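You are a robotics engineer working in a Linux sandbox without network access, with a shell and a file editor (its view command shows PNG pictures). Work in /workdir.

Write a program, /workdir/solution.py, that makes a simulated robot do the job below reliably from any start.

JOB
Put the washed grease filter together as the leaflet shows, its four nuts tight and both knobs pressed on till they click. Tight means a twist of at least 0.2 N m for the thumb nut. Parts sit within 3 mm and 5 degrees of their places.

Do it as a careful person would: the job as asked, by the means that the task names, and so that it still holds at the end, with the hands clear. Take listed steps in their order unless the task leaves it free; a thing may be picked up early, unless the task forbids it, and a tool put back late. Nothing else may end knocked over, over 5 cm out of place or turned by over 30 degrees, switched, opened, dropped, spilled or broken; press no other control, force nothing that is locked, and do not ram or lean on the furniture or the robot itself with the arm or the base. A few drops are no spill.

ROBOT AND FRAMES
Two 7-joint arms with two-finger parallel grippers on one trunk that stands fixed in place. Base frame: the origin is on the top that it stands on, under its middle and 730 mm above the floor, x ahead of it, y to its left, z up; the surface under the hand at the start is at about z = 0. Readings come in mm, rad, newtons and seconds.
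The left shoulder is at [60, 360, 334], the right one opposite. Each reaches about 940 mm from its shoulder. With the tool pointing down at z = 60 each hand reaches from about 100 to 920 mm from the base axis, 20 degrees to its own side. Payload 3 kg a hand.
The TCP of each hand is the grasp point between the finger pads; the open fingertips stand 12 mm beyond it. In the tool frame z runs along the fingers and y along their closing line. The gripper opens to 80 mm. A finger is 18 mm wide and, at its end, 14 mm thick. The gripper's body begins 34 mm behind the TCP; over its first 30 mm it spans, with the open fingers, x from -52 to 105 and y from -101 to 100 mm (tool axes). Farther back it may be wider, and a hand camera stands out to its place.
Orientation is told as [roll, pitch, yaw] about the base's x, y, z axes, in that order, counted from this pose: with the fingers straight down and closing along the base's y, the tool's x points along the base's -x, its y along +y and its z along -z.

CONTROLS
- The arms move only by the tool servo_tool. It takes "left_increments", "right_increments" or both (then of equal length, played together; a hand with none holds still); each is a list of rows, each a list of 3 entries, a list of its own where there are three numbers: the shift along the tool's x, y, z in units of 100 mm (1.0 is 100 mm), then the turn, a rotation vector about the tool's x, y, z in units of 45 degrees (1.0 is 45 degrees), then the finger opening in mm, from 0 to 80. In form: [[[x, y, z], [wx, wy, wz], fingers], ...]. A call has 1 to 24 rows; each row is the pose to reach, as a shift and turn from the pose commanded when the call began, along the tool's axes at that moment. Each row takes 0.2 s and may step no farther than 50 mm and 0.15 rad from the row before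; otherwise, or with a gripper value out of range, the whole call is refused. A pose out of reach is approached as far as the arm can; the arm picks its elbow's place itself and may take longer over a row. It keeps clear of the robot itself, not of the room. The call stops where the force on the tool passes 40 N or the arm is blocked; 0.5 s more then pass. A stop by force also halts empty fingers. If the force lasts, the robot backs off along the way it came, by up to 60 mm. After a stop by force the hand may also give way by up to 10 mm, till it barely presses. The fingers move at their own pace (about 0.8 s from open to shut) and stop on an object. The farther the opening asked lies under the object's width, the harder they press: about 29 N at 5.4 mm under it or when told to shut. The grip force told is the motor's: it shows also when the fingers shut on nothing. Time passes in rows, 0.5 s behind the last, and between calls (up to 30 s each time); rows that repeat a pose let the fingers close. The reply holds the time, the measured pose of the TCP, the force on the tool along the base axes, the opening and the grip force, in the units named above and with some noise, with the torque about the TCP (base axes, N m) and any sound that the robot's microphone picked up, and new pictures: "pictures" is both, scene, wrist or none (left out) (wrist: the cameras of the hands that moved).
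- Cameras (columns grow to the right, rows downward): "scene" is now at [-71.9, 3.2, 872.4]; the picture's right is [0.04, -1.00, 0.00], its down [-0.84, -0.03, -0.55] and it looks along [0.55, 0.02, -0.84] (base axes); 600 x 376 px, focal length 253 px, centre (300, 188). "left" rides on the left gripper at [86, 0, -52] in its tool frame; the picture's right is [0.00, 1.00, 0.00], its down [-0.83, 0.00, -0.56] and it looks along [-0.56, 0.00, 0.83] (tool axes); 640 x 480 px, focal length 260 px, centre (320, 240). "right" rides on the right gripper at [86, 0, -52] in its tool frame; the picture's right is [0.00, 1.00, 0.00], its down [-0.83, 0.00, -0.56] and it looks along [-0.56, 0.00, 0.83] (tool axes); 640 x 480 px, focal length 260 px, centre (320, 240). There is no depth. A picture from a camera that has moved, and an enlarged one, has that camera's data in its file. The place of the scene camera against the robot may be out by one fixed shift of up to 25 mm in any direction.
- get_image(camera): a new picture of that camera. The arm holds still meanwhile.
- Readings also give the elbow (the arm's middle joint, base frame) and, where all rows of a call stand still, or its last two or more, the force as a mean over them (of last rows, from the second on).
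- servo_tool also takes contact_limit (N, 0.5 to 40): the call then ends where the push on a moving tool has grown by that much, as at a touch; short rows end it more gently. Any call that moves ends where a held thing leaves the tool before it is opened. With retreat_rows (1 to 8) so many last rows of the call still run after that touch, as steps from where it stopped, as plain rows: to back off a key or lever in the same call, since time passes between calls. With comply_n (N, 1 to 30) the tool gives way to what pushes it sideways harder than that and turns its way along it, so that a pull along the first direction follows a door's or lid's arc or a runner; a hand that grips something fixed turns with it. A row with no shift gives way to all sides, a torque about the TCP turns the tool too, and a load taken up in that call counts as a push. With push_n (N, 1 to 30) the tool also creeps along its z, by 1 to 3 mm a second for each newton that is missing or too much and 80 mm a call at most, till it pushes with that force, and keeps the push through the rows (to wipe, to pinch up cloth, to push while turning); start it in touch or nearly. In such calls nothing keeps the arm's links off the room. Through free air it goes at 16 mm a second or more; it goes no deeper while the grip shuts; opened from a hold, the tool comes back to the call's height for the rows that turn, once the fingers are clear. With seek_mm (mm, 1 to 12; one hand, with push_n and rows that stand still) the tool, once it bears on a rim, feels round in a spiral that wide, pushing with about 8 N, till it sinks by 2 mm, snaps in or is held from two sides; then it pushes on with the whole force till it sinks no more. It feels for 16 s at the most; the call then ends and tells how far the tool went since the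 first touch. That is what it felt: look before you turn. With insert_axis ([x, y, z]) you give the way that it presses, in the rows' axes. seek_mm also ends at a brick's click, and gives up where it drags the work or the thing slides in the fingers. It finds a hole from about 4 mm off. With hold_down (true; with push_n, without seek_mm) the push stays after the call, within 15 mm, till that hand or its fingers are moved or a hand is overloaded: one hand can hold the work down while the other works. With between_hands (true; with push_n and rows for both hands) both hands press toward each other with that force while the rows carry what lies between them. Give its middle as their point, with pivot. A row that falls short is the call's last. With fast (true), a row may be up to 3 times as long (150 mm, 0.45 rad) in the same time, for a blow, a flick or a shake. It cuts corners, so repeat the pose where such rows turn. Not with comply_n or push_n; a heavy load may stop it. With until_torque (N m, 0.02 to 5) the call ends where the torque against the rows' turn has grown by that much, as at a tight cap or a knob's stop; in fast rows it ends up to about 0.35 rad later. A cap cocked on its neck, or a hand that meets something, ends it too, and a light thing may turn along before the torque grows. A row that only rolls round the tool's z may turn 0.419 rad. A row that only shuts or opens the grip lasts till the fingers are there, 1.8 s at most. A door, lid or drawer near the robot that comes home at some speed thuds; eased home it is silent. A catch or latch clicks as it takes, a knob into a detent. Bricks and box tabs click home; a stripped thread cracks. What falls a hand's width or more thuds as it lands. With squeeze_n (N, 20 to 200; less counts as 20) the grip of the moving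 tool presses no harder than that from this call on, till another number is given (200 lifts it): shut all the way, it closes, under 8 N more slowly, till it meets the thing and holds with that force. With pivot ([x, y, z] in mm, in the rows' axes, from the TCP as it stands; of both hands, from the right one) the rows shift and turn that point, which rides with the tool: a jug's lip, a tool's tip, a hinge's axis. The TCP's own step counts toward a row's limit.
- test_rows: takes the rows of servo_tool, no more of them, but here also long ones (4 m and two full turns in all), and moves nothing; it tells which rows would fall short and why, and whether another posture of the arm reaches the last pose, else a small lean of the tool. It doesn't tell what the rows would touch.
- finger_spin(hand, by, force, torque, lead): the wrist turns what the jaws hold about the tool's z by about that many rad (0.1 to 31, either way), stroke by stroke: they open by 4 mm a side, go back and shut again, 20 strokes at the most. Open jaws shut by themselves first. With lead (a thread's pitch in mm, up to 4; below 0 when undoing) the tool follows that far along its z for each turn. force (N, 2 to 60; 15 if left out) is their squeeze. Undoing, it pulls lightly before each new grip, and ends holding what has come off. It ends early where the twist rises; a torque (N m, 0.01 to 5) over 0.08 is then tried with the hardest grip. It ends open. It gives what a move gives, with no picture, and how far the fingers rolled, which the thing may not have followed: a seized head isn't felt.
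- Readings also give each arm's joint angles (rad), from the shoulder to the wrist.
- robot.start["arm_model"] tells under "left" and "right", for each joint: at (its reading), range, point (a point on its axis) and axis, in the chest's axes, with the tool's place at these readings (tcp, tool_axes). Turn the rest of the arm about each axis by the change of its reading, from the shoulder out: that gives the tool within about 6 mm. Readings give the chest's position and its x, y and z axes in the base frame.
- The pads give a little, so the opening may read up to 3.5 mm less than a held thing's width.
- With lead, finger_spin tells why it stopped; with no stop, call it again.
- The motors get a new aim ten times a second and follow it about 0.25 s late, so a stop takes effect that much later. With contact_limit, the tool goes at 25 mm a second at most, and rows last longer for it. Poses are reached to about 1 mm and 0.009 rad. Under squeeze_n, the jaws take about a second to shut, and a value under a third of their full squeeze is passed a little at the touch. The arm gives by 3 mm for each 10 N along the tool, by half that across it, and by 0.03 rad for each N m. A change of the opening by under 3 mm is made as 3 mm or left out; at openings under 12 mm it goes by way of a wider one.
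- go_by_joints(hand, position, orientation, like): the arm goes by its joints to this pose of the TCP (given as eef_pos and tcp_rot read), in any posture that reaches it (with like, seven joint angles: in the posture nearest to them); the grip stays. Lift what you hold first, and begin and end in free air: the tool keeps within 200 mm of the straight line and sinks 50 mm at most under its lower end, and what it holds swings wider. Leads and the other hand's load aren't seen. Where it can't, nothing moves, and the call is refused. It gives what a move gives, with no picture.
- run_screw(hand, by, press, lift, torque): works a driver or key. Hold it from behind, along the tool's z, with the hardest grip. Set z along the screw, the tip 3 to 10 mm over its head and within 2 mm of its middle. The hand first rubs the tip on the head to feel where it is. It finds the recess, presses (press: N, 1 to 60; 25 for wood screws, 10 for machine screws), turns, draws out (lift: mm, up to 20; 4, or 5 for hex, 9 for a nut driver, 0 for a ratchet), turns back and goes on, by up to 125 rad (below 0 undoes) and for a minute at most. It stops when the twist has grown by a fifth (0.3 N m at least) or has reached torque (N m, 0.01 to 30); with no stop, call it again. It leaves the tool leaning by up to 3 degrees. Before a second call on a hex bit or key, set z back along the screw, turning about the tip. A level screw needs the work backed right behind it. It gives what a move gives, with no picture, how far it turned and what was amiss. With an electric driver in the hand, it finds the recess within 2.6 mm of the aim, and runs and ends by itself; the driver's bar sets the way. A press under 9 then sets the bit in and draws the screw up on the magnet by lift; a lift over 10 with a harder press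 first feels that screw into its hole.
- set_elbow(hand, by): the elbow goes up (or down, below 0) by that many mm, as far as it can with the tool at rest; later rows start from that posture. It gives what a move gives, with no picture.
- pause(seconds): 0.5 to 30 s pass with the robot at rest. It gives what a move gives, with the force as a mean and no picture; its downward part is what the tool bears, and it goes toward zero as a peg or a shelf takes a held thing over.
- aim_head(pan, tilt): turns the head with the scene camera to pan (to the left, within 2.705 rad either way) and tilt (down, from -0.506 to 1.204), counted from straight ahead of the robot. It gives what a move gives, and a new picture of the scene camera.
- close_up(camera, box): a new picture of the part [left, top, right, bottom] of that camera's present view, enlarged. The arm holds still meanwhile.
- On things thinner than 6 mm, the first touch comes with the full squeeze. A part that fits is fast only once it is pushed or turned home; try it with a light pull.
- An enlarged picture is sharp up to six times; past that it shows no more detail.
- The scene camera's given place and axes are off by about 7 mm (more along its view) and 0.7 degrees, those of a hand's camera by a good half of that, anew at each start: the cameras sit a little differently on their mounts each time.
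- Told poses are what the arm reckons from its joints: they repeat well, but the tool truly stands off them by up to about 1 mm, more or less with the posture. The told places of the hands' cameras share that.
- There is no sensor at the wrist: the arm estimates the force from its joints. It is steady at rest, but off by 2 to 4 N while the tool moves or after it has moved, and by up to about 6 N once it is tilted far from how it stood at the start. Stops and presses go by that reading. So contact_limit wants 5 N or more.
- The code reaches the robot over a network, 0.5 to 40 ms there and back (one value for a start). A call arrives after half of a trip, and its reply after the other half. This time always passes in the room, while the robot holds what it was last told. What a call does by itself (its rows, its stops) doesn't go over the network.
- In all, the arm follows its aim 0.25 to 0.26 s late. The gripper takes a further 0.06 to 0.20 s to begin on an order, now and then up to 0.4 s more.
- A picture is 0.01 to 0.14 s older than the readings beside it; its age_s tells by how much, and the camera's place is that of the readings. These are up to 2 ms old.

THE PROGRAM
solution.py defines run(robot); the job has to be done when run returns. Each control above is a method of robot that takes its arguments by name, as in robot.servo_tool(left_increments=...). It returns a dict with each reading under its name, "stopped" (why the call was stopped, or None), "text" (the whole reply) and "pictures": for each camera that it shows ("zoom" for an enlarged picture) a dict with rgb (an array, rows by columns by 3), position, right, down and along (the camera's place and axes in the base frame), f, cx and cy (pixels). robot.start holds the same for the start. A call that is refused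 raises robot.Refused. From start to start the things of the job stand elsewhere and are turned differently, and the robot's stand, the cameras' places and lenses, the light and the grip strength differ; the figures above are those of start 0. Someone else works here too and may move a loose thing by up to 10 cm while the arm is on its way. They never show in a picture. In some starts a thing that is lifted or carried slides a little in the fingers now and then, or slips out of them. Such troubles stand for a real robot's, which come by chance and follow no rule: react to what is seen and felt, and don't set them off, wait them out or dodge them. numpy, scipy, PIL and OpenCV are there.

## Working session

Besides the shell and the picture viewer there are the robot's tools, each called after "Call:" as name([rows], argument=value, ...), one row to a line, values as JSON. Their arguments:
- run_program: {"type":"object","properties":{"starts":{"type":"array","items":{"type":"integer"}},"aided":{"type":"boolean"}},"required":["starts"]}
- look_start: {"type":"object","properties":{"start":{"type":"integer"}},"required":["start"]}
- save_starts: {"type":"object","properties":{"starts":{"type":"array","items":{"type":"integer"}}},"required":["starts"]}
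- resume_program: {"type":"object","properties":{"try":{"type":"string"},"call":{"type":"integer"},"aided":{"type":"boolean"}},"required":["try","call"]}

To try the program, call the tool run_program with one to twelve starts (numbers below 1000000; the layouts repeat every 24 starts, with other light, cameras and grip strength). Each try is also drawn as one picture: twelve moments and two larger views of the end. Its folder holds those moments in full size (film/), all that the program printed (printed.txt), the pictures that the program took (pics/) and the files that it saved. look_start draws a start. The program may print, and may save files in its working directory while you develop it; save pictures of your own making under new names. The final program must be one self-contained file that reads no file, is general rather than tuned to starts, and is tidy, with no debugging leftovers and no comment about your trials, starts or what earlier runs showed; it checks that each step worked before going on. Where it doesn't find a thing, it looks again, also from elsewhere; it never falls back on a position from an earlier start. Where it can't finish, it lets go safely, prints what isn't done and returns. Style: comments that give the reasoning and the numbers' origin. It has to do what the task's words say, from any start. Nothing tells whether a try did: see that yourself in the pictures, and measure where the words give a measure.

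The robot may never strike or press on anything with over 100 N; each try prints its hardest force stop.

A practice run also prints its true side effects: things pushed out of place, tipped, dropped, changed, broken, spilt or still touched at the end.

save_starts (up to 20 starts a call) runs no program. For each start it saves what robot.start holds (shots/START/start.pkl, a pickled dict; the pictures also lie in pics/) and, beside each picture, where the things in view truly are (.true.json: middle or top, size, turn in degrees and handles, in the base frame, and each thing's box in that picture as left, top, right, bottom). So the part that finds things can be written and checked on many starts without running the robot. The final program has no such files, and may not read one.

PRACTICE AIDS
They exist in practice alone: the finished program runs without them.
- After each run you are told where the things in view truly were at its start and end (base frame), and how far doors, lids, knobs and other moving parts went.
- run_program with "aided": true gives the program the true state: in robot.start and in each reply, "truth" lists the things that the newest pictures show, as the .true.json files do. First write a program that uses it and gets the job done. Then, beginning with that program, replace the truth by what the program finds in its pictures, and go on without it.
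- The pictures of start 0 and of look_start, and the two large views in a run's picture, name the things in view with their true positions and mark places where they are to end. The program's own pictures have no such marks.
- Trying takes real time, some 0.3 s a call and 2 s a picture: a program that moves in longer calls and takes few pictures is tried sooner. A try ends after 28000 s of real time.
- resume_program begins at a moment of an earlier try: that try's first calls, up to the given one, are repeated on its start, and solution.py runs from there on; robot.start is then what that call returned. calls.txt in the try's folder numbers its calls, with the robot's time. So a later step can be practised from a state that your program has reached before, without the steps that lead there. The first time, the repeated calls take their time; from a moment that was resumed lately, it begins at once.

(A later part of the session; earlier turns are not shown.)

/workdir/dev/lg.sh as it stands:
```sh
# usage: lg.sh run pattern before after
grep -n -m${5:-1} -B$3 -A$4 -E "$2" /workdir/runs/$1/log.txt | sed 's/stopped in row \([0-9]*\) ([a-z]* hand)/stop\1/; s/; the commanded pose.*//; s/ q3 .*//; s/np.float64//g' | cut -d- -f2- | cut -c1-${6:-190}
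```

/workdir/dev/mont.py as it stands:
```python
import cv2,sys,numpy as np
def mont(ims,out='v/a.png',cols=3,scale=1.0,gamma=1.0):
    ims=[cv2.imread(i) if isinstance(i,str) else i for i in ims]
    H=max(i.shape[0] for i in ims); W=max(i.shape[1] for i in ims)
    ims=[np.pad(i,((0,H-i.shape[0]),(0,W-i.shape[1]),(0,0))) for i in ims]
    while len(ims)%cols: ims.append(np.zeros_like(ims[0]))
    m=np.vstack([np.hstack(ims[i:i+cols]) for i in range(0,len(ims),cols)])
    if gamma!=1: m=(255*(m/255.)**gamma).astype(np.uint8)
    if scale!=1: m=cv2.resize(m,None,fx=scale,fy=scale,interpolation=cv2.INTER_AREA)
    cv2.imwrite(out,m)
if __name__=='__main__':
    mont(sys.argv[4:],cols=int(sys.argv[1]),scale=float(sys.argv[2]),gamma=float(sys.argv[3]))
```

```bash
cd /workdir && echo == 9; sh dev/lg.sh 029_start9 "doesn't lie|slid too" 7 5 2; echo == 11;  sh dev/lg.sh 029_start11 "no way|doesn't sit|left the tool" 7 5 3
```

```text
== 9
k81  499 frame 0.79 87 (0.4 1.2 -0.1|0.1 -0.1 0.4)
k82  499 seated None [-0.8, -0.2, 3.5] (-0.8 0.6 0.1|0.2 0.5 -0.7)
 506 confirm long baffle 0.74 (-1.2 0.1 -0.2|0.0 0.8 0.0) frame 0.7
k83 k84  516 elbow left 23.82 [ 1.6  0.4 -1.9] [ 2.1  0.2 -2.4] 4.81 (0.0 1.1 0.4|-0.0 0.1 -0.1) None
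 517 inspect long baffle 0.59 (344.5 477.8 7.8|-10.5 -6.2 92.4) was (345.2 478.5 8.7|-9.7 -8.7 93.1)
k85  520 pick left True (16.0 0.0 15.0|0.0 0.0 180.0) 50.0
 522 inspect long baffle 0.49 (345.1 477.6 7.3|-11.2 -7.0 93.1) was (344.5 477.8 7.8|-10.5 -6.2 92.4)
112:k86  522 >> Trying again: a long baffle doesn't lie as it was thought to.
 529 elbow left 49.46 [ 1.4  0.6 -1.6] [ 1.3  0.2 -1.4] 3.66 (0.2 0.4 0.1|-0.1 0.1 0.1) None
 532 untwisted [0.1, 0.0, -0.1, 2.0, 0.0, 1.1, -0.0] (620.3 360.1 344.0|0.0 0.3 -0.1)
 577 fallen [(0.69, 192, '(345.2 479.8 4.0|-8.3 -10.1 92.7)'), (0.69, 192, '(345.2 479.8 4.0|-8.3 -10.1 92.7)'), (0.69, 192, '(345.2 479.8 4.0|-8.3 -10.1 92.7)')]
k87 k88 k89  605 inspect long baffle 0.73 (345.5 478.7 4.2|-8.7 -10.0 92.6) was (345.2 479.8 4.0|-8.3 -10.1 92.7)
k90  607 pick left True (48.0 0.0 17.0|-22.4 0.0 178.6) 42.0
-
 630 load 0.64 (-0.6 0.0 1.5|-0.0 -1.0 0.2) in hand (-51.4 -0.2 5.2| gap 35.8
k92  630 frame 0.77 347 (0.1 -0.4 -0.2|-0.1 -0.1 -0.0)
k93  633 load 0.68 (0.6 -0.1 0.0|-0.1 -0.2 0.1) in hand (-50.9 -0.4 5.1| gap 35.8
k94  633 frame 0.83 199 (0.1 0.2 -0.2|0.1 -0.1 0.0)
k95  644 load 0.78 (4.0 -0.4 -5.3|0.1 -21.4 -0.2) in hand (-45.2 -0.5 -19. gap 35.8
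k96  644 frame 0.84 98 (-1.2 0.2 1.0|-0.0 0.2 0.0)
k97  644 seated None [-0.1, -0.3, 0.7] (-1.7 -0.7 24.4|-0.1 21.7 -0.1)
127: 647 >> Trying again: the long baffle has slid too far in the fingers.
 650 aside (473.9 -204.4 26.9|51.7 13.9 -142.1) part (433.0 -227.4 12.5|0.8 -3.0 29.9)
 713 parts c0.7(645 38) l0.7(435 -226) c0.7(589 47) k0.5(626 -359) k0.5(495 -406) t0.2(667 222)
 728 parts t0.8(396 272) t0.8(441 490) t0.8(426 438) l0.7(435 -224) t0.7(667 231) c0.7(645 38) c0.7(589 47) k0.5(626 -359) k0.5(495 -406)
 754 inspect long baffle 0.92 (435.2 -226.5 8.3|0.1 -0.2 30.0) was (435.6 -224.6 7.3|-0.5 -0.4 30.4)
k98  758 pick right True (0.0 0.0 15.0|0.0 0.0 0.0) 50.0
== 11
k55  419 frame 0.75 178 (-0.3 0.2 -0.0|-0.0 0.0 0.0)
k56  428 push 6 {'comply_n': 3} None None None
 430 load 0.93 (-0.0 -0.1 0.2|0.3 0.3 -0.0) in hand (0.3 0.0 16.2|0. gap 35.7
k57  430 frame 0.77 124 (-0.1 -0.4 -0.1|0.0 -0.1 0.1)
k58  430 seated stop16: the force on the tool c [-1.9, -0.2, 4.7] (0.1 0.2 0.7|0.2 0.4 -0.1)
 437 confirm long baffle 0.74 (-0.7 0.9 -0.3|0.4 0.2 -0.0) frame 0.69
k59 k60  463 inspect long baffle 0.54 (332.1 301.9 8.8|-0.4 -0.4 94.7) was (336.8 304.1 6.7|-11.0 -9.9 94.6)
79:k61  483 >> Trying again: no way to take a long baffle.
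 508 parts c0.8(588 15) c0.8(644 16) k0.7(657 -392) k0.7(622 -442) t0.2(699 228)
 523 parts t0.9(414 298) t0.8(412 383) l0.8(603 286) t0.8(654 315) c0.8(588 15) c0.8(644 16) t0.7(561 439) k0.7(657 -392) k0.7(622 -442) l0.7(375 474) l0.7(334 303)
 553 inspect long baffle 0.7 (335.2 304.5 6.8|-10.9 -10.0 94.3) was (336.5 303.5 6.5|-10.9 -9.8 94.6)
k62  554 pick right True (0.0 0.0 15.0|0.0 0.0 0.0) 50.0
 557 inspect long baffle 0.72 (335.2 304.7 6.6|-11.2 -10.5 94.3) was (335.2 304.5 6.8|-10.9 -10.0 94.3)
-
k84  679 frame 0.63 305 (0.2 0.5 -1.0|-0.0 -0.2 -0.0)
k85  681 load 0.78 (-0.1 0.1 -0.1|0.3 -0.1 -0.0) in hand (1.2 -0.1 17.8|0 gap 35.7
k86  681 frame 0.66 203 (0.3 -0.4 0.2|0.3 0.2 0.5)
k87  689 load 0.92 (-0.1 -0.2 -0.2|0.0 -0.2 0.1) in hand (1.1 -0.3 17.6|0 gap 35.7
k88  689 frame 0.77 93 (-0.0 1.2 -0.1|-0.1 -0.0 -0.4)
k89  689 seated None [-0.4, -0.1, 5.9] (-1.2 -0.3 0.0|0.1 -0.3 -0.1)
 697 confirm long baffle 0.61 (-1.5 -0.2 2.5|-0.3 1.7 -0.6) frame 0.63
119:k90 k91  697 >> Trying again: the long baffle doesn't sit in its place.
 761 fallen [(0.68, 173, '(447.7 40.5 23.8|0.2 -0.2 -179.1)'), (0.68, 148, '(447.6 40.6 23.5|0.0 0.1 0.8)'), (0.67, 145, '(447.6 40.6 23.4|-0.2 -0.2 -179.1)')]
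k92 k93 k94  787 inspect long baffle 0.82 (447.4 40.4 24.4|0.6 -0.8 -179.0) was (447.7 40.5 23.8|0.2 -0.2 -179.1)
k95  795 pick left True (0.0 0.0 15.0|0.0 0.0 180.0) 42.0
 797 inspect long baffle 0.81 (447.4 40.5 24.3|0.7 -0.1 -179.0) was (447.4 40.4 24.4|0.6 -0.8 -179.0)
k96  802 shut 35.7 40.4 (-0.1 0.0 0.2|0.0 0.1 -0.1)
-
1087 stroke 6.14 True 24.6 [0.8, 0.6, 0.5] [369.7 152.2  68. ] stop5: the torque grew by the 
1095 stroke 6.2 True 24.6 [0.6, 1.0, -0.2] [370.7 153.2  67.8] stop4: the torque grew by the 
1100 confirm thumb nut 0.61 (-0.3 -0.9 0.6|0.2 -1.1 -0.0) frame 0.73
k124 k125 1105 inspect thumb nut 0.74 (412.9 384.2 8.8|0.4 -2.7 0.1) was (412.5 383.7 8.2|0.7 -0.5 -0.2)
k126 1106 pick left True (0.0 0.0 14.5|0.0 0.0 45.0) 39.0
1108 inspect thumb nut 0.82 (411.9 383.5 9.8|-0.1 -1.4 -0.5) was (412.4 384.2 8.8|0.0 -0.0 0.1)
k127 1113 shut 24.9 40.1 (-0.1 -0.7 0.3|-0.0 0.1 0.1)
179:1117 >> Trying again: stop5: the held thing left the tool
1131 fallen [(0.72, 152, '(409.3 296.7 7.9|1.4 -4.6 2.0)'), (0.72, 150, '(409.5 297.2 7.8|3.0 -5.3 -0.1)'), (0.71, 148, '(409.6 297.6 7.7|4.4 -5.7 -0.1)')]
k128 k129 k130 1138 inspect thumb nut 0.71 (409.0 296.6 8.5|1.4 -5.3 0.3) was (409.3 296.7 7.9|1.4 -4.6 2.0)
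k131 1139 pick left True (0.0 0.0 14.5|0.0 0.0 15.0) 39.0
1140 inspect thumb nut 0.81 (407.0 295.8 9.6|0.4 -0.9 -0.0) was (408.0 296.4 8.4|0.0 0.0 0.3)
k132 1147 shut 25.2 39.9 (-0.3 -0.1 0.1|-0.1 -0.1 0.1)
```

```bash
cd /workdir && R=runs/029_start7; python3 dev/mont.py 2 1 1 $R/k154.jpg $R/k155.jpg $R/k153.jpg $R/k157.jpg; grep -h "confirm knob" runs/02[5-9]*/log.txt | cut -c1-70
```

```text
2713 confirm knob 0.08 (0.2 -1.2 -0.7|-0.1 0.4 -0.0) frame 0.77
3412 confirm knob 0.23 (-0.3 -1.4 6.1|-0.2 0.4 0.0) frame 0.56
2307 confirm knob 0.73 (0.5 -0.1 1.5|-0.1 0.2 -0.0) frame 0.74
2366 confirm knob 0.76 (0.8 0.5 0.6|-0.2 0.1 -0.0) frame 0.75
2420 confirm knob 0.69 (1.8 1.3 1.9|-0.1 0.3 -0.0) frame 0.67
2528 confirm knob 0.49 (-0.9 -2.0 1.0|-0.6 -0.2 -0.0) frame 0.7
3118 confirm knob 0.71 (0.6 0.1 0.2|-0.5 -0.0 -0.0) frame 0.77
3179 confirm knob 0.58 (0.2 -1.5 1.4|0.2 -0.2 0.0) frame 0.75
 885 confirm knob 0.61 (-0.1 0.2 0.2|0.5 0.2 -0.0) frame 0.73
1033 confirm knob 0.5 (1.3 -0.0 0.0|0.1 0.2 0.0) frame 0.6
1810 confirm knob 0.65 (3.4 -0.4 -1.4|0.1 0.8 0.0) frame 0.59
1983 confirm knob 0.71 (0.3 0.4 0.3|0.1 0.4 0.0) frame 0.73
1847 confirm knob 0.68 (0.9 0.7 0.3|-0.2 0.2 -0.0) frame 0.7
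1917 confirm knob 0.7 (0.9 0.2 0.1|-0.0 -0.0 -0.0) frame 0.68
1849 confirm knob 0.59 (0.5 -1.1 0.8|-0.5 -0.5 -0.0) frame 0.75
1916 confirm knob 0.61 (-0.4 0.3 0.8|0.7 -0.3 -0.0) frame 0.71
1576 confirm knob 0.64 (-0.4 -0.7 0.6|0.3 0.4 0.0) frame 0.76
1652 confirm knob 0.64 (2.7 -0.9 -0.2|-0.1 0.2 0.0) frame 0.73
1773 confirm knob 0.26 (3.3 0.2 1.0|0.1 0.5 -0.0) frame 0.6
1985 confirm knob 0.58 (-0.0 1.2 0.8|0.2 -0.0 -0.0) frame 0.6
2047 confirm knob 0.66 (-0.2 0.8 -0.6|0.0 -0.5 0.0) frame 0.6
```

View /workdir/v/a.png

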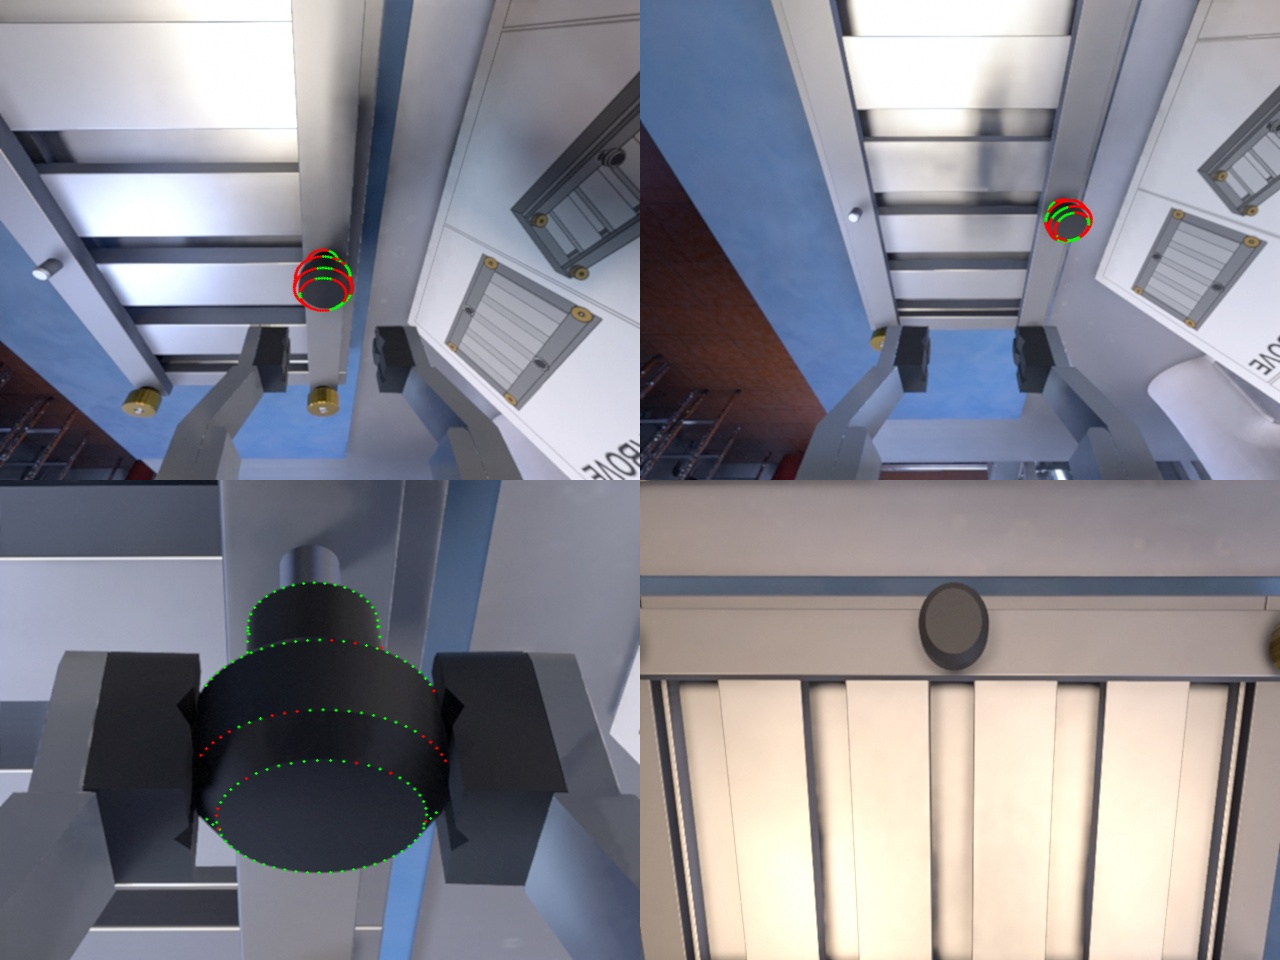

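```bash
cd /workdir; wc -l src/*.py; cat src/70_job.py
```

```text
   83 src/10_head.py
  260 src/20_shapes.py
  151 src/30_vision.py
  364 src/40_find.py
  226 src/50_arm.py
  225 src/60_plan.py
  576 src/70_job.py
 1885 total
# ------------------------------------------------------------------- moving about and looking

CLEAR_HEIGHT = MAT_TOP + BAR_TOP + 24 + 8      # 8 mm over the knobs of the finished filter
TOUCH = 7.0                                    # N; the force reading wanders by up to 4


def corners(shape, place):
    low, high = shape.points.min(axis=0), shape.points.max(axis=0)
    return apply(place, [(x, y, z) for x in (low[0], high[0]) for y in (low[1], high[1])
                         for z in (low[2], high[2])])


def unhindered(reply):
    if reply["stopped"]:
        raise Miss(reply["stopped"])


class Worker:
    """Both arms at the bench: gets them about, and keeps what is known up to date."""

    def __init__(self, robot):
        latest = dict(robot.start)
        self.right, self.left = self.arms = [Arm(robot, side, latest) for side in ("right", "left")]
        self.bench = Bench()
        self.refuted = []          # things that looked like parts from afar, but not close up
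        self.missing = None        # the shape of a part that has gone astray, and its last place

    def raised(self, arm, tool):
        """The pose, higher if need be, so that hand and load pass over everything."""
        lowest = min(apply(place, shape.points)[:, 2].min() for shape, place in arm.bodies(tool))
        return shift(z=max(0, CLEAR_HEIGHT - lowest)) @ tool

    def route(self, arm, start, end):
        """Stations from one pose to another: straight, or round the leaflet."""
        leaflet = self.bench.leaflet
        if leaflet is None:
            return [end]

        def berth(stations):
            return min(separation(shape, place, LEAFLET, leaflet)
                       for a, b in zip([start] + stations, stations)
                       for tool in arm.path(a, b) for shape, place in arm.bodies(tool))

        routes = [[end]] + [[shift(max(0, leaflet[0, 3] + ahead - tool[0, 3])) @ tool
                             for tool in (start, end)] + [end] for ahead in (100, 160, 220)]
        return max(routes, key=lambda stations: min(berth(stations), 20))

    def cross(self, arm, target):
        """Up, across and down to a pose in free air. Tells whether the arm got there."""
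        start, end = self.raised(arm, arm.aim), self.raised(arm, target)
        for station in [start] + self.route(arm, start, end) + [target]:
            if not np.allclose(station, arm.aim, atol=0.01):
                unhindered(arm.move(station))
                arm.lift_elbow()
        return arm.error(target) < 8

    def untwist(self, arm):
        """By its joints the tool may sink 50 mm and stray, so it first rises over the height
        of the leaflet. A flipped wrist only gets there with the fingers pointing outward."""
        place, yaw = arm.shoulder + (560, 0, 10), heading(-arm.tool[:3, 0])
        ways = [tool_at(place)] + [shift(*place) @ turn(-lean * Y) @ tool_at((0, 0, 0), yaw)
                                   for lean in (0, 0.3, 0.6, 0.9)]
        self.cross(arm, next(filter(arm.reaches, ways), ways[-1]))
        if arm.tool[2, 3] > 2 * CLEAR_HEIGHT:
            arm.untwist(place)

    def go(self, arm, target):
        """Go to a pose in free air, in a better posture if need be."""
        if arm.twisted and not arm.load and length(target[:3, 3] - arm.aim[:3, 3]) > 100:
            self.untwist(arm)
        if not self.cross(arm, target):
            self.untwist(arm)
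            if not self.cross(arm, target):
                raise Miss("a pose was out of reach")

    def travel(self, arm, target):
        """Go to a pose, after the other arm has made way."""
        other = self.left if arm is self.right else self.right
        if length(other.aim[:3, 3] - target[:3, 3]) < 400 or other.aim[1, 3] * other.sign < 200:
            self.park(other)
        self.go(arm, target)

    def park(self, arm):
        self.go(arm, tool_at((560, 620 * arm.sign, 300)))

    def overview(self, arm, x, y, z):
        """A wide view from a station. Pitched by 0.3 rad, the camera looks nearly straight
        down, and the open fingers stay at the picture's edge."""
        arm.opening = 80.0
        self.travel(arm, tool_at((x, y, z), 0, 0.3))
        view = arm.look_wide()
        if not arm.calibrated:
            mount = find_mount(View(view.picture), arm.gap)
            if mount is not None:
                arm.mount, arm.calibrated, view.mount = mount, True, mount
        return view

    def survey(self):
        """Find frame, mat, leaflet and parts. As a rule one view from each side shows all."""
        views = []
        for arm, x, y in ((self.right, 500, -330), (self.left, 500, 230), (self.right, 450, -50),
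                          (self.left, 600, 50), (self.right, 400, -250), (self.left, 400, 300)):
            views.append(self.overview(arm, x, y, 410))
            if len(views) > 1 and self.note_furnishings(views):
                break
        else:
            raise Miss("frame, mat or leaflet wasn't found")
        self.bench.loose = [part for part in self.bench.loose if part.fallen and part.misses < 3]
        for view in views:
            self.note_parts(view)

    def note_furnishings(self, views):
        bench = self.bench
        frames = list(filter(None, (find_frame(view, bench) for view in views)))
        if not frames:
            return False
        bench.frame = self.fit_frame(views, max(frames, key=lambda fit: fit.score).place).place
        if bench.mat is None:
            mat = find_mat(views, bench.frame)
            bench.mat = mat and mat.place
        if bench.mat is not None:
            nearest = sorted(views, key=lambda view: abs(view.eye[1] - bench.frame[1, 3]))
            leaflet = find_leaflet(nearest, bench.mat)
            bench.leaflet = leaflet.place if leaflet else bench.leaflet
        return bench.leaflet is not None

    def fit_frame(self, views, guess, others=()):
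        """The frame stands level on the mat; only the arm's own errors make it seem not to."""
        level = shift(*guess[:2, 3], MAT_TOP) @ turn(heading(guess[:3, 0]) * Z)
        return Fit(FRAME, level, views, (3, 2, 1.2, 0.8, 0.6), (4, 4, 1, 0.004, 0.004, 0.02),
                   self.bench.seated(level) + list(others))

    def note_parts(self, view):
        bench = self.bench
        screens = [(FRAME_BLOCK, bench.frame), (LEAFLET, bench.leaflet)] + bench.seated(bench.frame)
        for found in find_parts(view, bench.mat, screens):
            rivals = [part for part in bench.loose if overlap(found, part)]
            found.merit /= 1 + sum(part.shape is found.shape and overlap(found, part)
                                   for part in self.refuted)
            if all(found.merit > part.merit for part in rivals):
                bench.loose = [part for part in bench.loose if part not in rivals] + [found]
        # More of a kind than there are seats for can't be: the least sure ones are mistakes.
        bench.loose.sort(key=lambda part: -part.merit)
        bench.loose = [part for i, part in enumerate(bench.loose)
                       if sum(better.shape is part.shape for better in bench.loose[:i])
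                       < bench.wanted(part.shape)]
        log("parts", " ".join("%s%.1f(%d %d)" % (p.shape.name[0], p.merit, *p.middle[:2]) for p in bench.loose))

    def search(self, shape, point):
        """Look from three sides for a part that has fallen or been moved. Tells if it's found."""
        x, y = np.clip(point[0], 450, 660), point[1]
        arm, views = self.left if y > 0 else self.right, []
        arm.opening = 80.0
        for dx, dy in ((-30, 70), (70, 0), (-30, -70)):
            self.travel(arm, tool_at((x + dx, y + dy, 260), 0, 0.3))
            views.append(arm.look(np.array([[*point[:2], RIM]]), 120 + shape.size[0] / 2))
        fit = find_fallen(views, shape, point, self.bench.things())
        dump("search", views=views, shape=shape, point=point, things=self.bench.things())
        for view in views: keep(view, [(shape, fit.place)] if fit else [])
        if fit:
            self.bench.loose = [part for part in self.bench.loose
                                if part.merit > 0.45 or not overlap(fit, part)]
            self.bench.loose.append(Part(shape, fit.place, 1.0, fallen=True))
        return bool(fit)

    def find(self, seat):
        """The part to take for a seat: first one that may lie in the way, else the nearest.
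        If none is surely known, look from more stations."""
        bench = self.bench
        goal = (bench.frame @ seat.place)[:3, 3]
        # Over the mat: both halves, the middle, the far edge, both ends, the near edge.
        stations = [apply(bench.mat, (x, y, 0)) for x, y in (
            (0, -300), (0, 300), (60, 0), (130, -250), (130, 250), (0, -520), (0, 520),
            (-130, -300), (-130, 300))]
        nooks = [apply(bench.frame, (x, 0, 0)) for x in (-80, 80)]
        while True:
            best = max((part for part in bench.loose if part.shape is seat.shape), default=None,
                       key=lambda part: min(part.merit, 0.5) + 0.5 * part.fallen
                       - length(part.middle - goal) / 5e3 - 0.1 * part.misses)
            if best and (best.merit > 0.35 or not nooks):
                return best
            if stations:
                x, y, _ = stations.pop(0)
                self.note_parts(self.overview(self.left if y > 0 else self.right, x, y, 320))
            elif nooks:
                self.search(seat.shape, nooks.pop())
            else:
                raise Lost(f"no {seat.shape.name} can be found")

    def inspect(self, arm, part, roughly):
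        """Fit a loose part anew in a close view. If it isn't there, it is struck off."""
        bench, shape = self.bench, part.shape
        view = arm.look(corners(shape, part.place), 25 if roughly else 12)
        guesses = [part.place]
        if roughly and not part.fallen:
            guesses = [shift(x, y) @ way for way in ways_to_lie(shape, part.place, bench.mat)
                       for x in (-6, 0, 6) for y in (-6, 0, 6)]
        fit = best_fit(shape, guesses, [view], (3, 2, 1.5) if roughly else (1.5,), (1.2, 0.8, 0.6),
                       others=bench.things(part), **resting(shape, part.place))
        log("inspect", shape.name, round(fit.support, 2), show(fit.place), "was", show(part.place))
        keep(view, [(shape, fit.place)])
        if fit.support < (0.35 if part.fallen else 0.5):
            bench.loose.remove(part)
            self.refuted.append(part)
            self.missing = shape, part.middle
            raise Miss(f"a {shape.name} doesn't lie as it was thought to")
        part.place, part.merit = fit.place, max(part.merit, fit.support)
        if shape is BAR:
            part.place = along_bar(fit.place, [view], bench.things(part))
        if shape in ROUND and abs(fit.place[2, 2]) > 0.99:      # the fit's tilt is just noise
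            part.place = turned_about(fit.place, fit.middle,
                                      swing(fit.place[:3, 2], np.sign(fit.place[2, 2]) * Z))

    def inspect_load(self, arm, view=None):
        """Fit the held part anew. The pads leave it free to slide and turn in their plane."""
        shape, tool = arm.load.shape, arm.tool
        if not arm.holds:
            raise Miss(f"the {shape.name} has left the fingers")
        if shape in ROUND or view is None:
            view = arm.look(corners(shape, tool @ arm.held), 8)
        options = dict(slack=(6, 1, 1.5, 0.02, 0.1, 0.02), axes=tool[:3, :3])
        fit = best_fit(shape, [tool @ shift(x, 0, z) @ arm.held for x in (0, -4, 4) for z in (0, 4)],
                       [view], (2.5, 1.5), (1, 0.7, 0.5), **options)
        if fit.support < 0.55:
            slid = [tool @ shift(x, 0, z) @ turn(pitch * Y) @ arm.held for x in range(-15, 16, 5)
                    for z in (-4, 0, 4, 8) for pitch in (0, -0.15, 0.15, -0.4, 0.4)]
            fit = best_fit(shape, [fit.place] + slid, [view], (3, 2, 1.5), (1, 0.7, 0.5), **options)
        if shape is BAR:
            fit.place = along_bar(fit.place, [arm.look(apply(fit.place, [PIN_TOP * Z, 9 * Z]), 14)])
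        log("load", round(fit.support, 2), show(inverse(tool) @ fit.place @ inverse(arm.held)), "in hand", show(inverse(tool) @ fit.place @ DOWN)[:16], "gap", arm.gap)
        keep(view, [(shape, fit.place)])
        if fit.support < 0.3:
            raise Miss(f"the {shape.name} doesn't show in the fingers")
        arm.held = inverse(tool) @ fit.place

    def inspect_frame(self, arm):
        """Fit the frame, and the load if there is one, in the same view."""
        view = arm.view(arm.snap([0, 0, *HAND_PICTURE]))
        if arm.load:
            self.inspect_load(arm, view)
        fit = self.fit_frame([view], self.bench.frame, arm.bodies(arm.tool)[1:])
        log("frame", round(fit.support, 2), len(fit.points), show(inverse(self.bench.frame) @ fit.place), "q3", arm.read("joint angles")[2], "sag", round(arm.elbow(arm.wrist(arm.tool))[2] - arm.read("elbow")[2]))
        keep(view, [(FRAME, fit.place)])
        if fit.support < 0.35:
            raise Miss("the frame isn't where it was")
        self.bench.frame = fit.place
        return view


# ------------------------------------------------------------------------------------ job

THREAD_PITCH = 1.0
TWIST = 0.3                        # N m: the 0.2 asked for, and what the reading may be off
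FIRM = 30.0                        # N: what the stiffest push fits take


class Job(Worker):
    def work(self):
        for seat in self.bench.seats:
            rounds = 0
            while not seat.filled:
                rounds += 1
                if rounds > 12:    # a nut on its head takes three; the rest is for mishaps
                    raise Lost(f"a {seat.shape.name} doesn't get to its place")
                try:
                    if self.bench.leaflet is None:
                        self.survey()
                    self.fill(seat)
                except Miss as miss:
                    print(f"Trying again: {miss}.")
                    self.recover()

    def fill(self, seat):
        part = self.find(seat)
        arm, direct = self.pick(part, seat)
        if not direct:
            self.lay_aside(arm)
            self.park(arm)         # or the robot would say that the other arm can't get there
            return
        way = best_seating(self.bench, arm, seat, arm.grasp)[1]
        {SHORT: self.lay_baffle, LONG: self.lay_baffle, BAR: self.put_over, NUT: self.screw_nut,
         KNOB: self.press_knob}[seat.shape](arm, seat, way)
        self.confirm(arm, seat, way)

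    def recover(self):
        """Empty the hands. Look for what has gone astray, or else at everything afresh."""
        try:
            for arm in self.arms:
                self.free_hand(arm)
            missing, self.missing = self.missing, None
            if not (missing and self.search(*missing)):
                self.survey()
        except Miss as miss:
            print(f"While starting over: {miss}.")

    def free_hand(self, arm):
        arm.aim = arm.tool
        try:
            if arm.holds:
                self.lay_aside(arm, measure=False)
        finally:
            if arm.holds:          # no better place was found, so set it down where it is
                self.lower(arm, -arm.tool[2, 3] * Z)
            if arm.load:
                self.let_go(arm)

    def lower(self, arm, vector):
        """Move gently, till a touch at the latest. Tells how much of the way was left."""
        goal = arm.tool[:3, 3] + vector
        arm.move_by(vector, 2.0, contact_limit=TOUCH)
        return float((goal - arm.tool[:3, 3]) @ unit(vector))

    def let_go(self, arm):
        """Open the fingers. The part counts as astray till it is seen again."""
        self.missing = arm.load.shape, apply(arm.tool @ arm.held, arm.load.shape.middle)
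        arm.grip(arm.grasp.release)
        arm.load = None

    # -- taking up and laying aside

    def pick(self, part, seat):
        """Take a part up. Gives the arm, and whether it can go straight to the seat."""
        bench = self.bench
        part.misses += 1
        try:
            arm, grip, _ = plan_pick(bench, self.arms, part, seat)
            above = shift(z=95) @ part.place @ grip.tool
        except Miss:               # a close look may yet show a way
            arm = min(self.arms, key=lambda arm: abs(length(part.middle - arm.shoulder) - 550))
            above = tool_at(part.middle + (40, 0, 170), 0, 0.3)
        arm.opening = 60.0
        self.travel(arm, above)
        self.inspect(arm, part, roughly=True)
        arm, grip, direct = plan_pick(bench, self.arms, part, seat)
        log("pick", arm.side, direct, show(grip.tool @ DOWN), grip.opening)
        tool = part.place @ grip.tool
        if arm.error(shift(z=45) @ tool) > 70:
            self.travel(arm, shift(z=80) @ tool)
        arm.opening = grip.opening
        unhindered(arm.move(tool @ shift(z=-45)))
        before = part.middle
        self.inspect(arm, part, roughly=False)
        # A round part's turn about its own axis is of no account.
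        tool = shift(*part.middle - before) @ tool if part.shape in ROUND else part.place @ grip.tool
        unhindered(arm.move(tool @ shift(z=-24)))
        arm.settle(tool @ shift(z=-24))
        if self.lower(arm, 24 * tool[:3, 2]) > 4:
            raise Miss(f"the fingers met something on their way to a {part.shape.name}")
        arm.grip(0, squeeze_n=200)
        log("shut", arm.gap, arm.read("grasp_force"), show(inverse(tool) @ arm.tool))
        arm.load, arm.grasp, arm.held = part, grip, inverse(tool) @ part.place
        if part.shape in ROUND:
            arm.held = inverse(grip.tool)
        bench.loose.remove(part)
        if not arm.holds:
            raise Miss(f"the fingers didn't close on the {part.shape.name}")
        return arm, direct

    def lay_aside(self, arm, measure=True):
        part = arm.load
        unhindered(arm.move(self.raised(arm, arm.aim)))
        if measure:
            self.inspect_load(arm)
        tool = plan_aside(self.bench, arm)
        log("aside", show(tool @ DOWN), "part", show(tool @ arm.held))
        self.travel(arm, shift(z=14) @ tool)
        arm.settle(shift(z=14) @ tool)
        self.lower(arm, -14 * Z)
        if not arm.holds:
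            raise Miss(f"the {part.shape.name} has left the fingers")
        self.bench.loose.append(Part(part.shape, arm.tool @ arm.held, 1.0))
        arm.grip(arm.grasp.opening)
        arm.load = None

    # -- putting in

    def holding(self, arm, place):
        """The tool's pose that holds the load at a pose given in the frame's axes."""
        return self.bench.frame @ place @ inverse(arm.held)

    def astray(self, arm, way):
        """The load's pose in the axes of its seat."""
        return inverse(self.bench.frame @ way) @ arm.tool @ arm.held

    def line_up(self, arm, way, entry):
        """Go to where the load is about to meet the frame, and measure there once more."""
        if crowding(self.bench, arm, arm.grasp.release, self.holding(arm, way)) == np.inf:
            raise Miss(f"the {arm.load.shape.name} has slid too far in the fingers")
        unhindered(arm.move(self.holding(arm, entry)))
        if arm.load.shape in (SHORT, LONG):
            self.inspect_frame(arm)
        else:                      # too little of the frame shows from here
            self.inspect_load(arm)
        if arm.error(self.holding(arm, entry)) > 3:
            unhindered(arm.move(self.holding(arm, entry)))
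        arm.settle(self.holding(arm, entry))

    def lay_baffle(self, arm, seat, way):
        """A baffle has about a millimetre of play along its length, and the motors aim no finer
        than that. So the end under the camera goes in first, slanting and short of its wall;
        it slides up to the wall, and then the other end comes down."""
        toward, half = np.sign(arm.held[0, 0]), seat.shape.size[0] / 2
        inside = (UPPER_LEDGE if seat.shape is SHORT else RIM) - seat.place[2, 3] - 4

        def slanted(slant, short_by, height):
            return way @ turned_about(shift(-toward * short_by, 0, height),
                                      (toward * half, 0, height), turn(toward * slant * Y))

        entry = slanted(0.1, 1.5, seat.lead_in + 3)
        stages = [slanted(0.1, 1.5, z) for z in np.linspace(seat.lead_in + 1, inside, 7)]
        stages += [slanted(0.1, -0.3, inside)] * 2
        stages += [slanted(0.1 * part, -0.3, inside * part) for part in np.linspace(1, 0, 7)[1:]]
        stages += [slanted(0, 0, -1)]
        self.travel(arm, self.raised(arm, self.holding(arm, entry)))
        self.inspect_frame(arm)
        for _ in range(3):
            self.line_up(arm, way, entry)
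            offset = arm.aim @ inverse(self.holding(arm, entry))
            reply = arm.follow([offset @ self.holding(arm, stage) for stage in stages], contact_limit=12)
            if reply["stopped"] and self.astray(arm, way)[2, 3] < 8:
                self.push(arm, 6, comply_n=3)          # it is in, but rubs on a wall
            self.inspect_frame(arm)
            log("seated", reply["stopped"], arm.read("wrist_force"), show(self.astray(arm, way)))
            # Caught on a ledge or tooth, an end would be 8 mm up at least.
            if apply(self.astray(arm, way), [half * X, -half * X])[:, 2].max() < 5.5:
                return
            unhindered(arm.move_by(20 * Z, 10.0))
        raise Miss(f"the {seat.shape.name} doesn't go in")

    def push(self, arm, force, **options):
        reply = arm.call("servo_tool", **arm.rows([arm.aim] * 5), push_n=force, **options)
        arm.aim = arm.tool
        log("push", force, options, reply["stopped"], reply.get("heard"), reply.get(f"the {arm.side} tool went since the first touch"))
        return reply

    def put_over(self, arm, seat, way):
        """Lower a bar, nut or knob over its studs or pin till it bears. Gives its height."""
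        ends = np.array([X, -X]) * STUD_X * (seat.shape is BAR)

        def is_over():
            return apply(self.astray(arm, way), ends)[:, 2].max() < seat.lead_in - 4.5

        if seat.shape in ROUND and length(self.astray(arm, way)[:2, 3]) < 4 and is_over():
            return self.astray(arm, way)[2, 3]         # it was let go there before
        entry = shift(z=seat.lead_in + 4) @ way
        above = self.raised(arm, self.holding(arm, entry))
        if seat.shape is BAR:      # from here the camera sees the nearer studs past the bar
            above = shift(*(self.bench.frame - above)[:2, 3] / 2, 25) @ above @ shift(-70)
        self.travel(arm, above)
        self.inspect_frame(arm)
        self.travel(arm, self.raised(arm, self.holding(arm, entry)))
        for _ in range(3):
            self.line_up(arm, way, entry)
            self.lower(arm, -(seat.lead_in + 5) * Z)
            log("lowered", arm.read("wrist_force"), show(self.astray(arm, way)))
            if not is_over():
                self.push(arm, 8, seek_mm=4 if seat.shape is BAR else 3)
            if seat.shape is BAR and self.astray(arm, way)[2, 3] > 3:
                self.push(arm, 10, comply_n=3)         # it rubs on the studs
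                self.inspect_load(arm)                 # or has turned, with one end caught
            log("over", is_over(), show(self.astray(arm, way)))
            if is_over():
                return self.astray(arm, way)[2, 3]
        raise Miss(f"the {seat.shape.name} doesn't go on")

    def screw_nut(self, arm, seat, way):
        """The nut slips 10 mm over the stud, and then has some seven turns of thread to go."""
        height = self.put_over(arm, seat, way)
        # Pads that took the nut squarely tell its axis better than the camera does.
        axis = apply(arm.tool @ arm.held, NUT.size[2] * Z)
        if length(axis[:2] - arm.tool[:2, 3]) < 2.5:
            axis[:2] = arm.tool[:2, 3]
        self.let_go(arm)
        unhindered(arm.move(tool_at(axis, heading(-arm.tool[:3, 0]))))
        self.tighten(arm, axis, height)

    def tighten(self, arm, axis, height):
        """Turn the nut down, stroke by stroke. The grip is light at first, so that it slips
        before it harms the thread. The nut is tight when the twist has stopped two firm strokes.
        Not every stroke on a tight nut ends so, since a weak grip slips at about that twist."""
        first, last = self.sweep(arm, axis - height * Z)
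        lowest, opening = axis[2] - height + 0.5, NUT.size[0] + 8
        sunk, stops, arm.opening = 0.0, 0, opening
        for _ in range(int(14 * 2 * np.pi / (first - last))):       # twice the turns it takes
            firm = sunk > height - 3
            unhindered(arm.roll(axis, first, 0))
            arm.grip(0, squeeze_n=40 if firm else 20)
            if abs(arm.gap - NUT.size[0]) > 3.5:
                raise Miss("the thumb nut isn't between the fingers")
            sink = min(axis[2] - lowest, THREAD_PITCH * (first - last) / (2 * np.pi))
            reply = arm.roll(axis, last, sink, until_torque=TWIST)
            sunk += THREAD_PITCH * (first - arm.lean_and_twist(arm.tool)[1]) / (2 * np.pi)
            # The arm gives by 0.15 mm for each newton sideways, which tells of an axis that is off.
            force = np.array(arm.read("wrist_force")) * (1, 1, 0)
            log("stroke", sunk, firm, arm.gap, arm.read("wrist_force"), arm.tool[:3, 3], reply["stopped"])
            axis = np.r_[axis[:2], max(arm.tool[2, 3], lowest)] + 0.12 * force * (length(force) > 5)
            arm.grip(opening, squeeze_n=200)
            stops += firm and "torque grew" in (reply["stopped"] or "")
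            if stops == 2:
                break
        if not stops:
            raise Miss("the thumb nut doesn't come tight")

    def sweep(self, arm, place):
        """The longest run of twists in which the hand is free at a place: from and to."""
        twists = np.linspace(2.6, -2.6, 27)
        runs = [[]]
        for twist in twists:
            tool = tool_at(place, arm.mid_yaw(place) + twist)
            if separation(make_hand(40.0), tool, LEAFLET, self.bench.leaflet) > 6:
                runs[-1].append(twist)
            else:
                runs.append([])
        run = max(runs, key=len)
        if len(run) < 3:
            raise Miss("there is no room to turn the thumb nut")
        return run[0], run[-1]

    def press_knob(self, arm, seat, way):
        """The knob slips over the pin till 1 mm is left, and snaps home under a firm push."""
        self.put_over(arm, seat, way)
        if self.push(arm, FIRM, comply_n=3).get("heard"):
            return
        # The pads may have slid along the knob. Shut fingertips on its top can't.
        self.let_go(arm)
        top = apply(self.bench.frame @ way, KNOB.size[2] * Z)
        unhindered(arm.move(tool_at(top + 20 * Z, heading(-arm.tool[:3, 0]))))
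        arm.grip(0)
        self.lower(arm, -12 * Z)
        if not self.push(arm, FIRM).get("heard"):
            print("A knob was pressed on twice, but no click was heard.")

    def confirm(self, arm, seat, way):
        """Let go, and see that the part sits where it should. One view can't tell an end that
        is raised from one that is nearer, so there are two, 70 mm apart across the part."""
        bench, shape = self.bench, seat.shape
        if arm.load:
            self.let_go(arm)
        unhindered(arm.move_by(50 * Z))
        views = [arm.view(arm.snap([0, 0, *HAND_PICTURE]))]
        inward = np.sign(apply(inverse(arm.aim), bench.frame[:3, 3])[1]) or 1
        self.travel(arm, shift(z=60) @ arm.aim @ shift(y=70 * inward))
        views.append(arm.view(arm.snap([0, 0, *HAND_PICTURE])))
        frame = self.fit_frame(views, bench.frame, [(shape, bench.frame @ way)])
        if frame.support < 0.35:
            raise Miss("the frame isn't where it was")
        bench.frame = frame.place
        goal, ends = bench.frame @ way, shape.size[0] / 2 * np.array([X, -X])
        guesses = [shift(z=z) @ goal for z in (0, 4, 8, 16)]
        if shape not in ROUND:     # either end may be caught on something
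            guesses += [goal @ turned_about(np.eye(4), end, turn(np.sign(end[0]) * z / shape.size[0] * Y))
                        for end in ends for z in (8, 16, 25)]
        fit = best_fit(shape, guesses, views, (2, 1.5), (1, 0.7, 0.5),
                       slack=(1.5, 1.5, 2, 0.02, 0.02, 0.02), others=bench.things())
        off = inverse(goal) @ fit.place
        log("confirm", shape.name, round(fit.support, 2), show(off), "frame", frame.support)
        for view in views: keep(view, [(shape, fit.place)])
        if fit.support < 0.35 or np.linalg.norm(apply(off, ends) - ends, axis=1).max() > 4.5:
            raise Miss(f"the {shape.name} doesn't sit in its place")
        seat.filled, self.missing = True, None


def run(robot):
    job = Job(robot)
    try:
        job.work()
    except Lost as reason:
        print(f"Giving up: {reason}.")
    for arm in job.arms:
        try:
            job.free_hand(arm)
            job.park(arm)
        except Miss as miss:
            print(f"While clearing away: {miss}.")
    missing = [seat.shape.name for seat in job.bench.seats if not seat.filled]
    print("Not done: " + ", ".join(missing) + "." if missing else "The filter is together.")
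```

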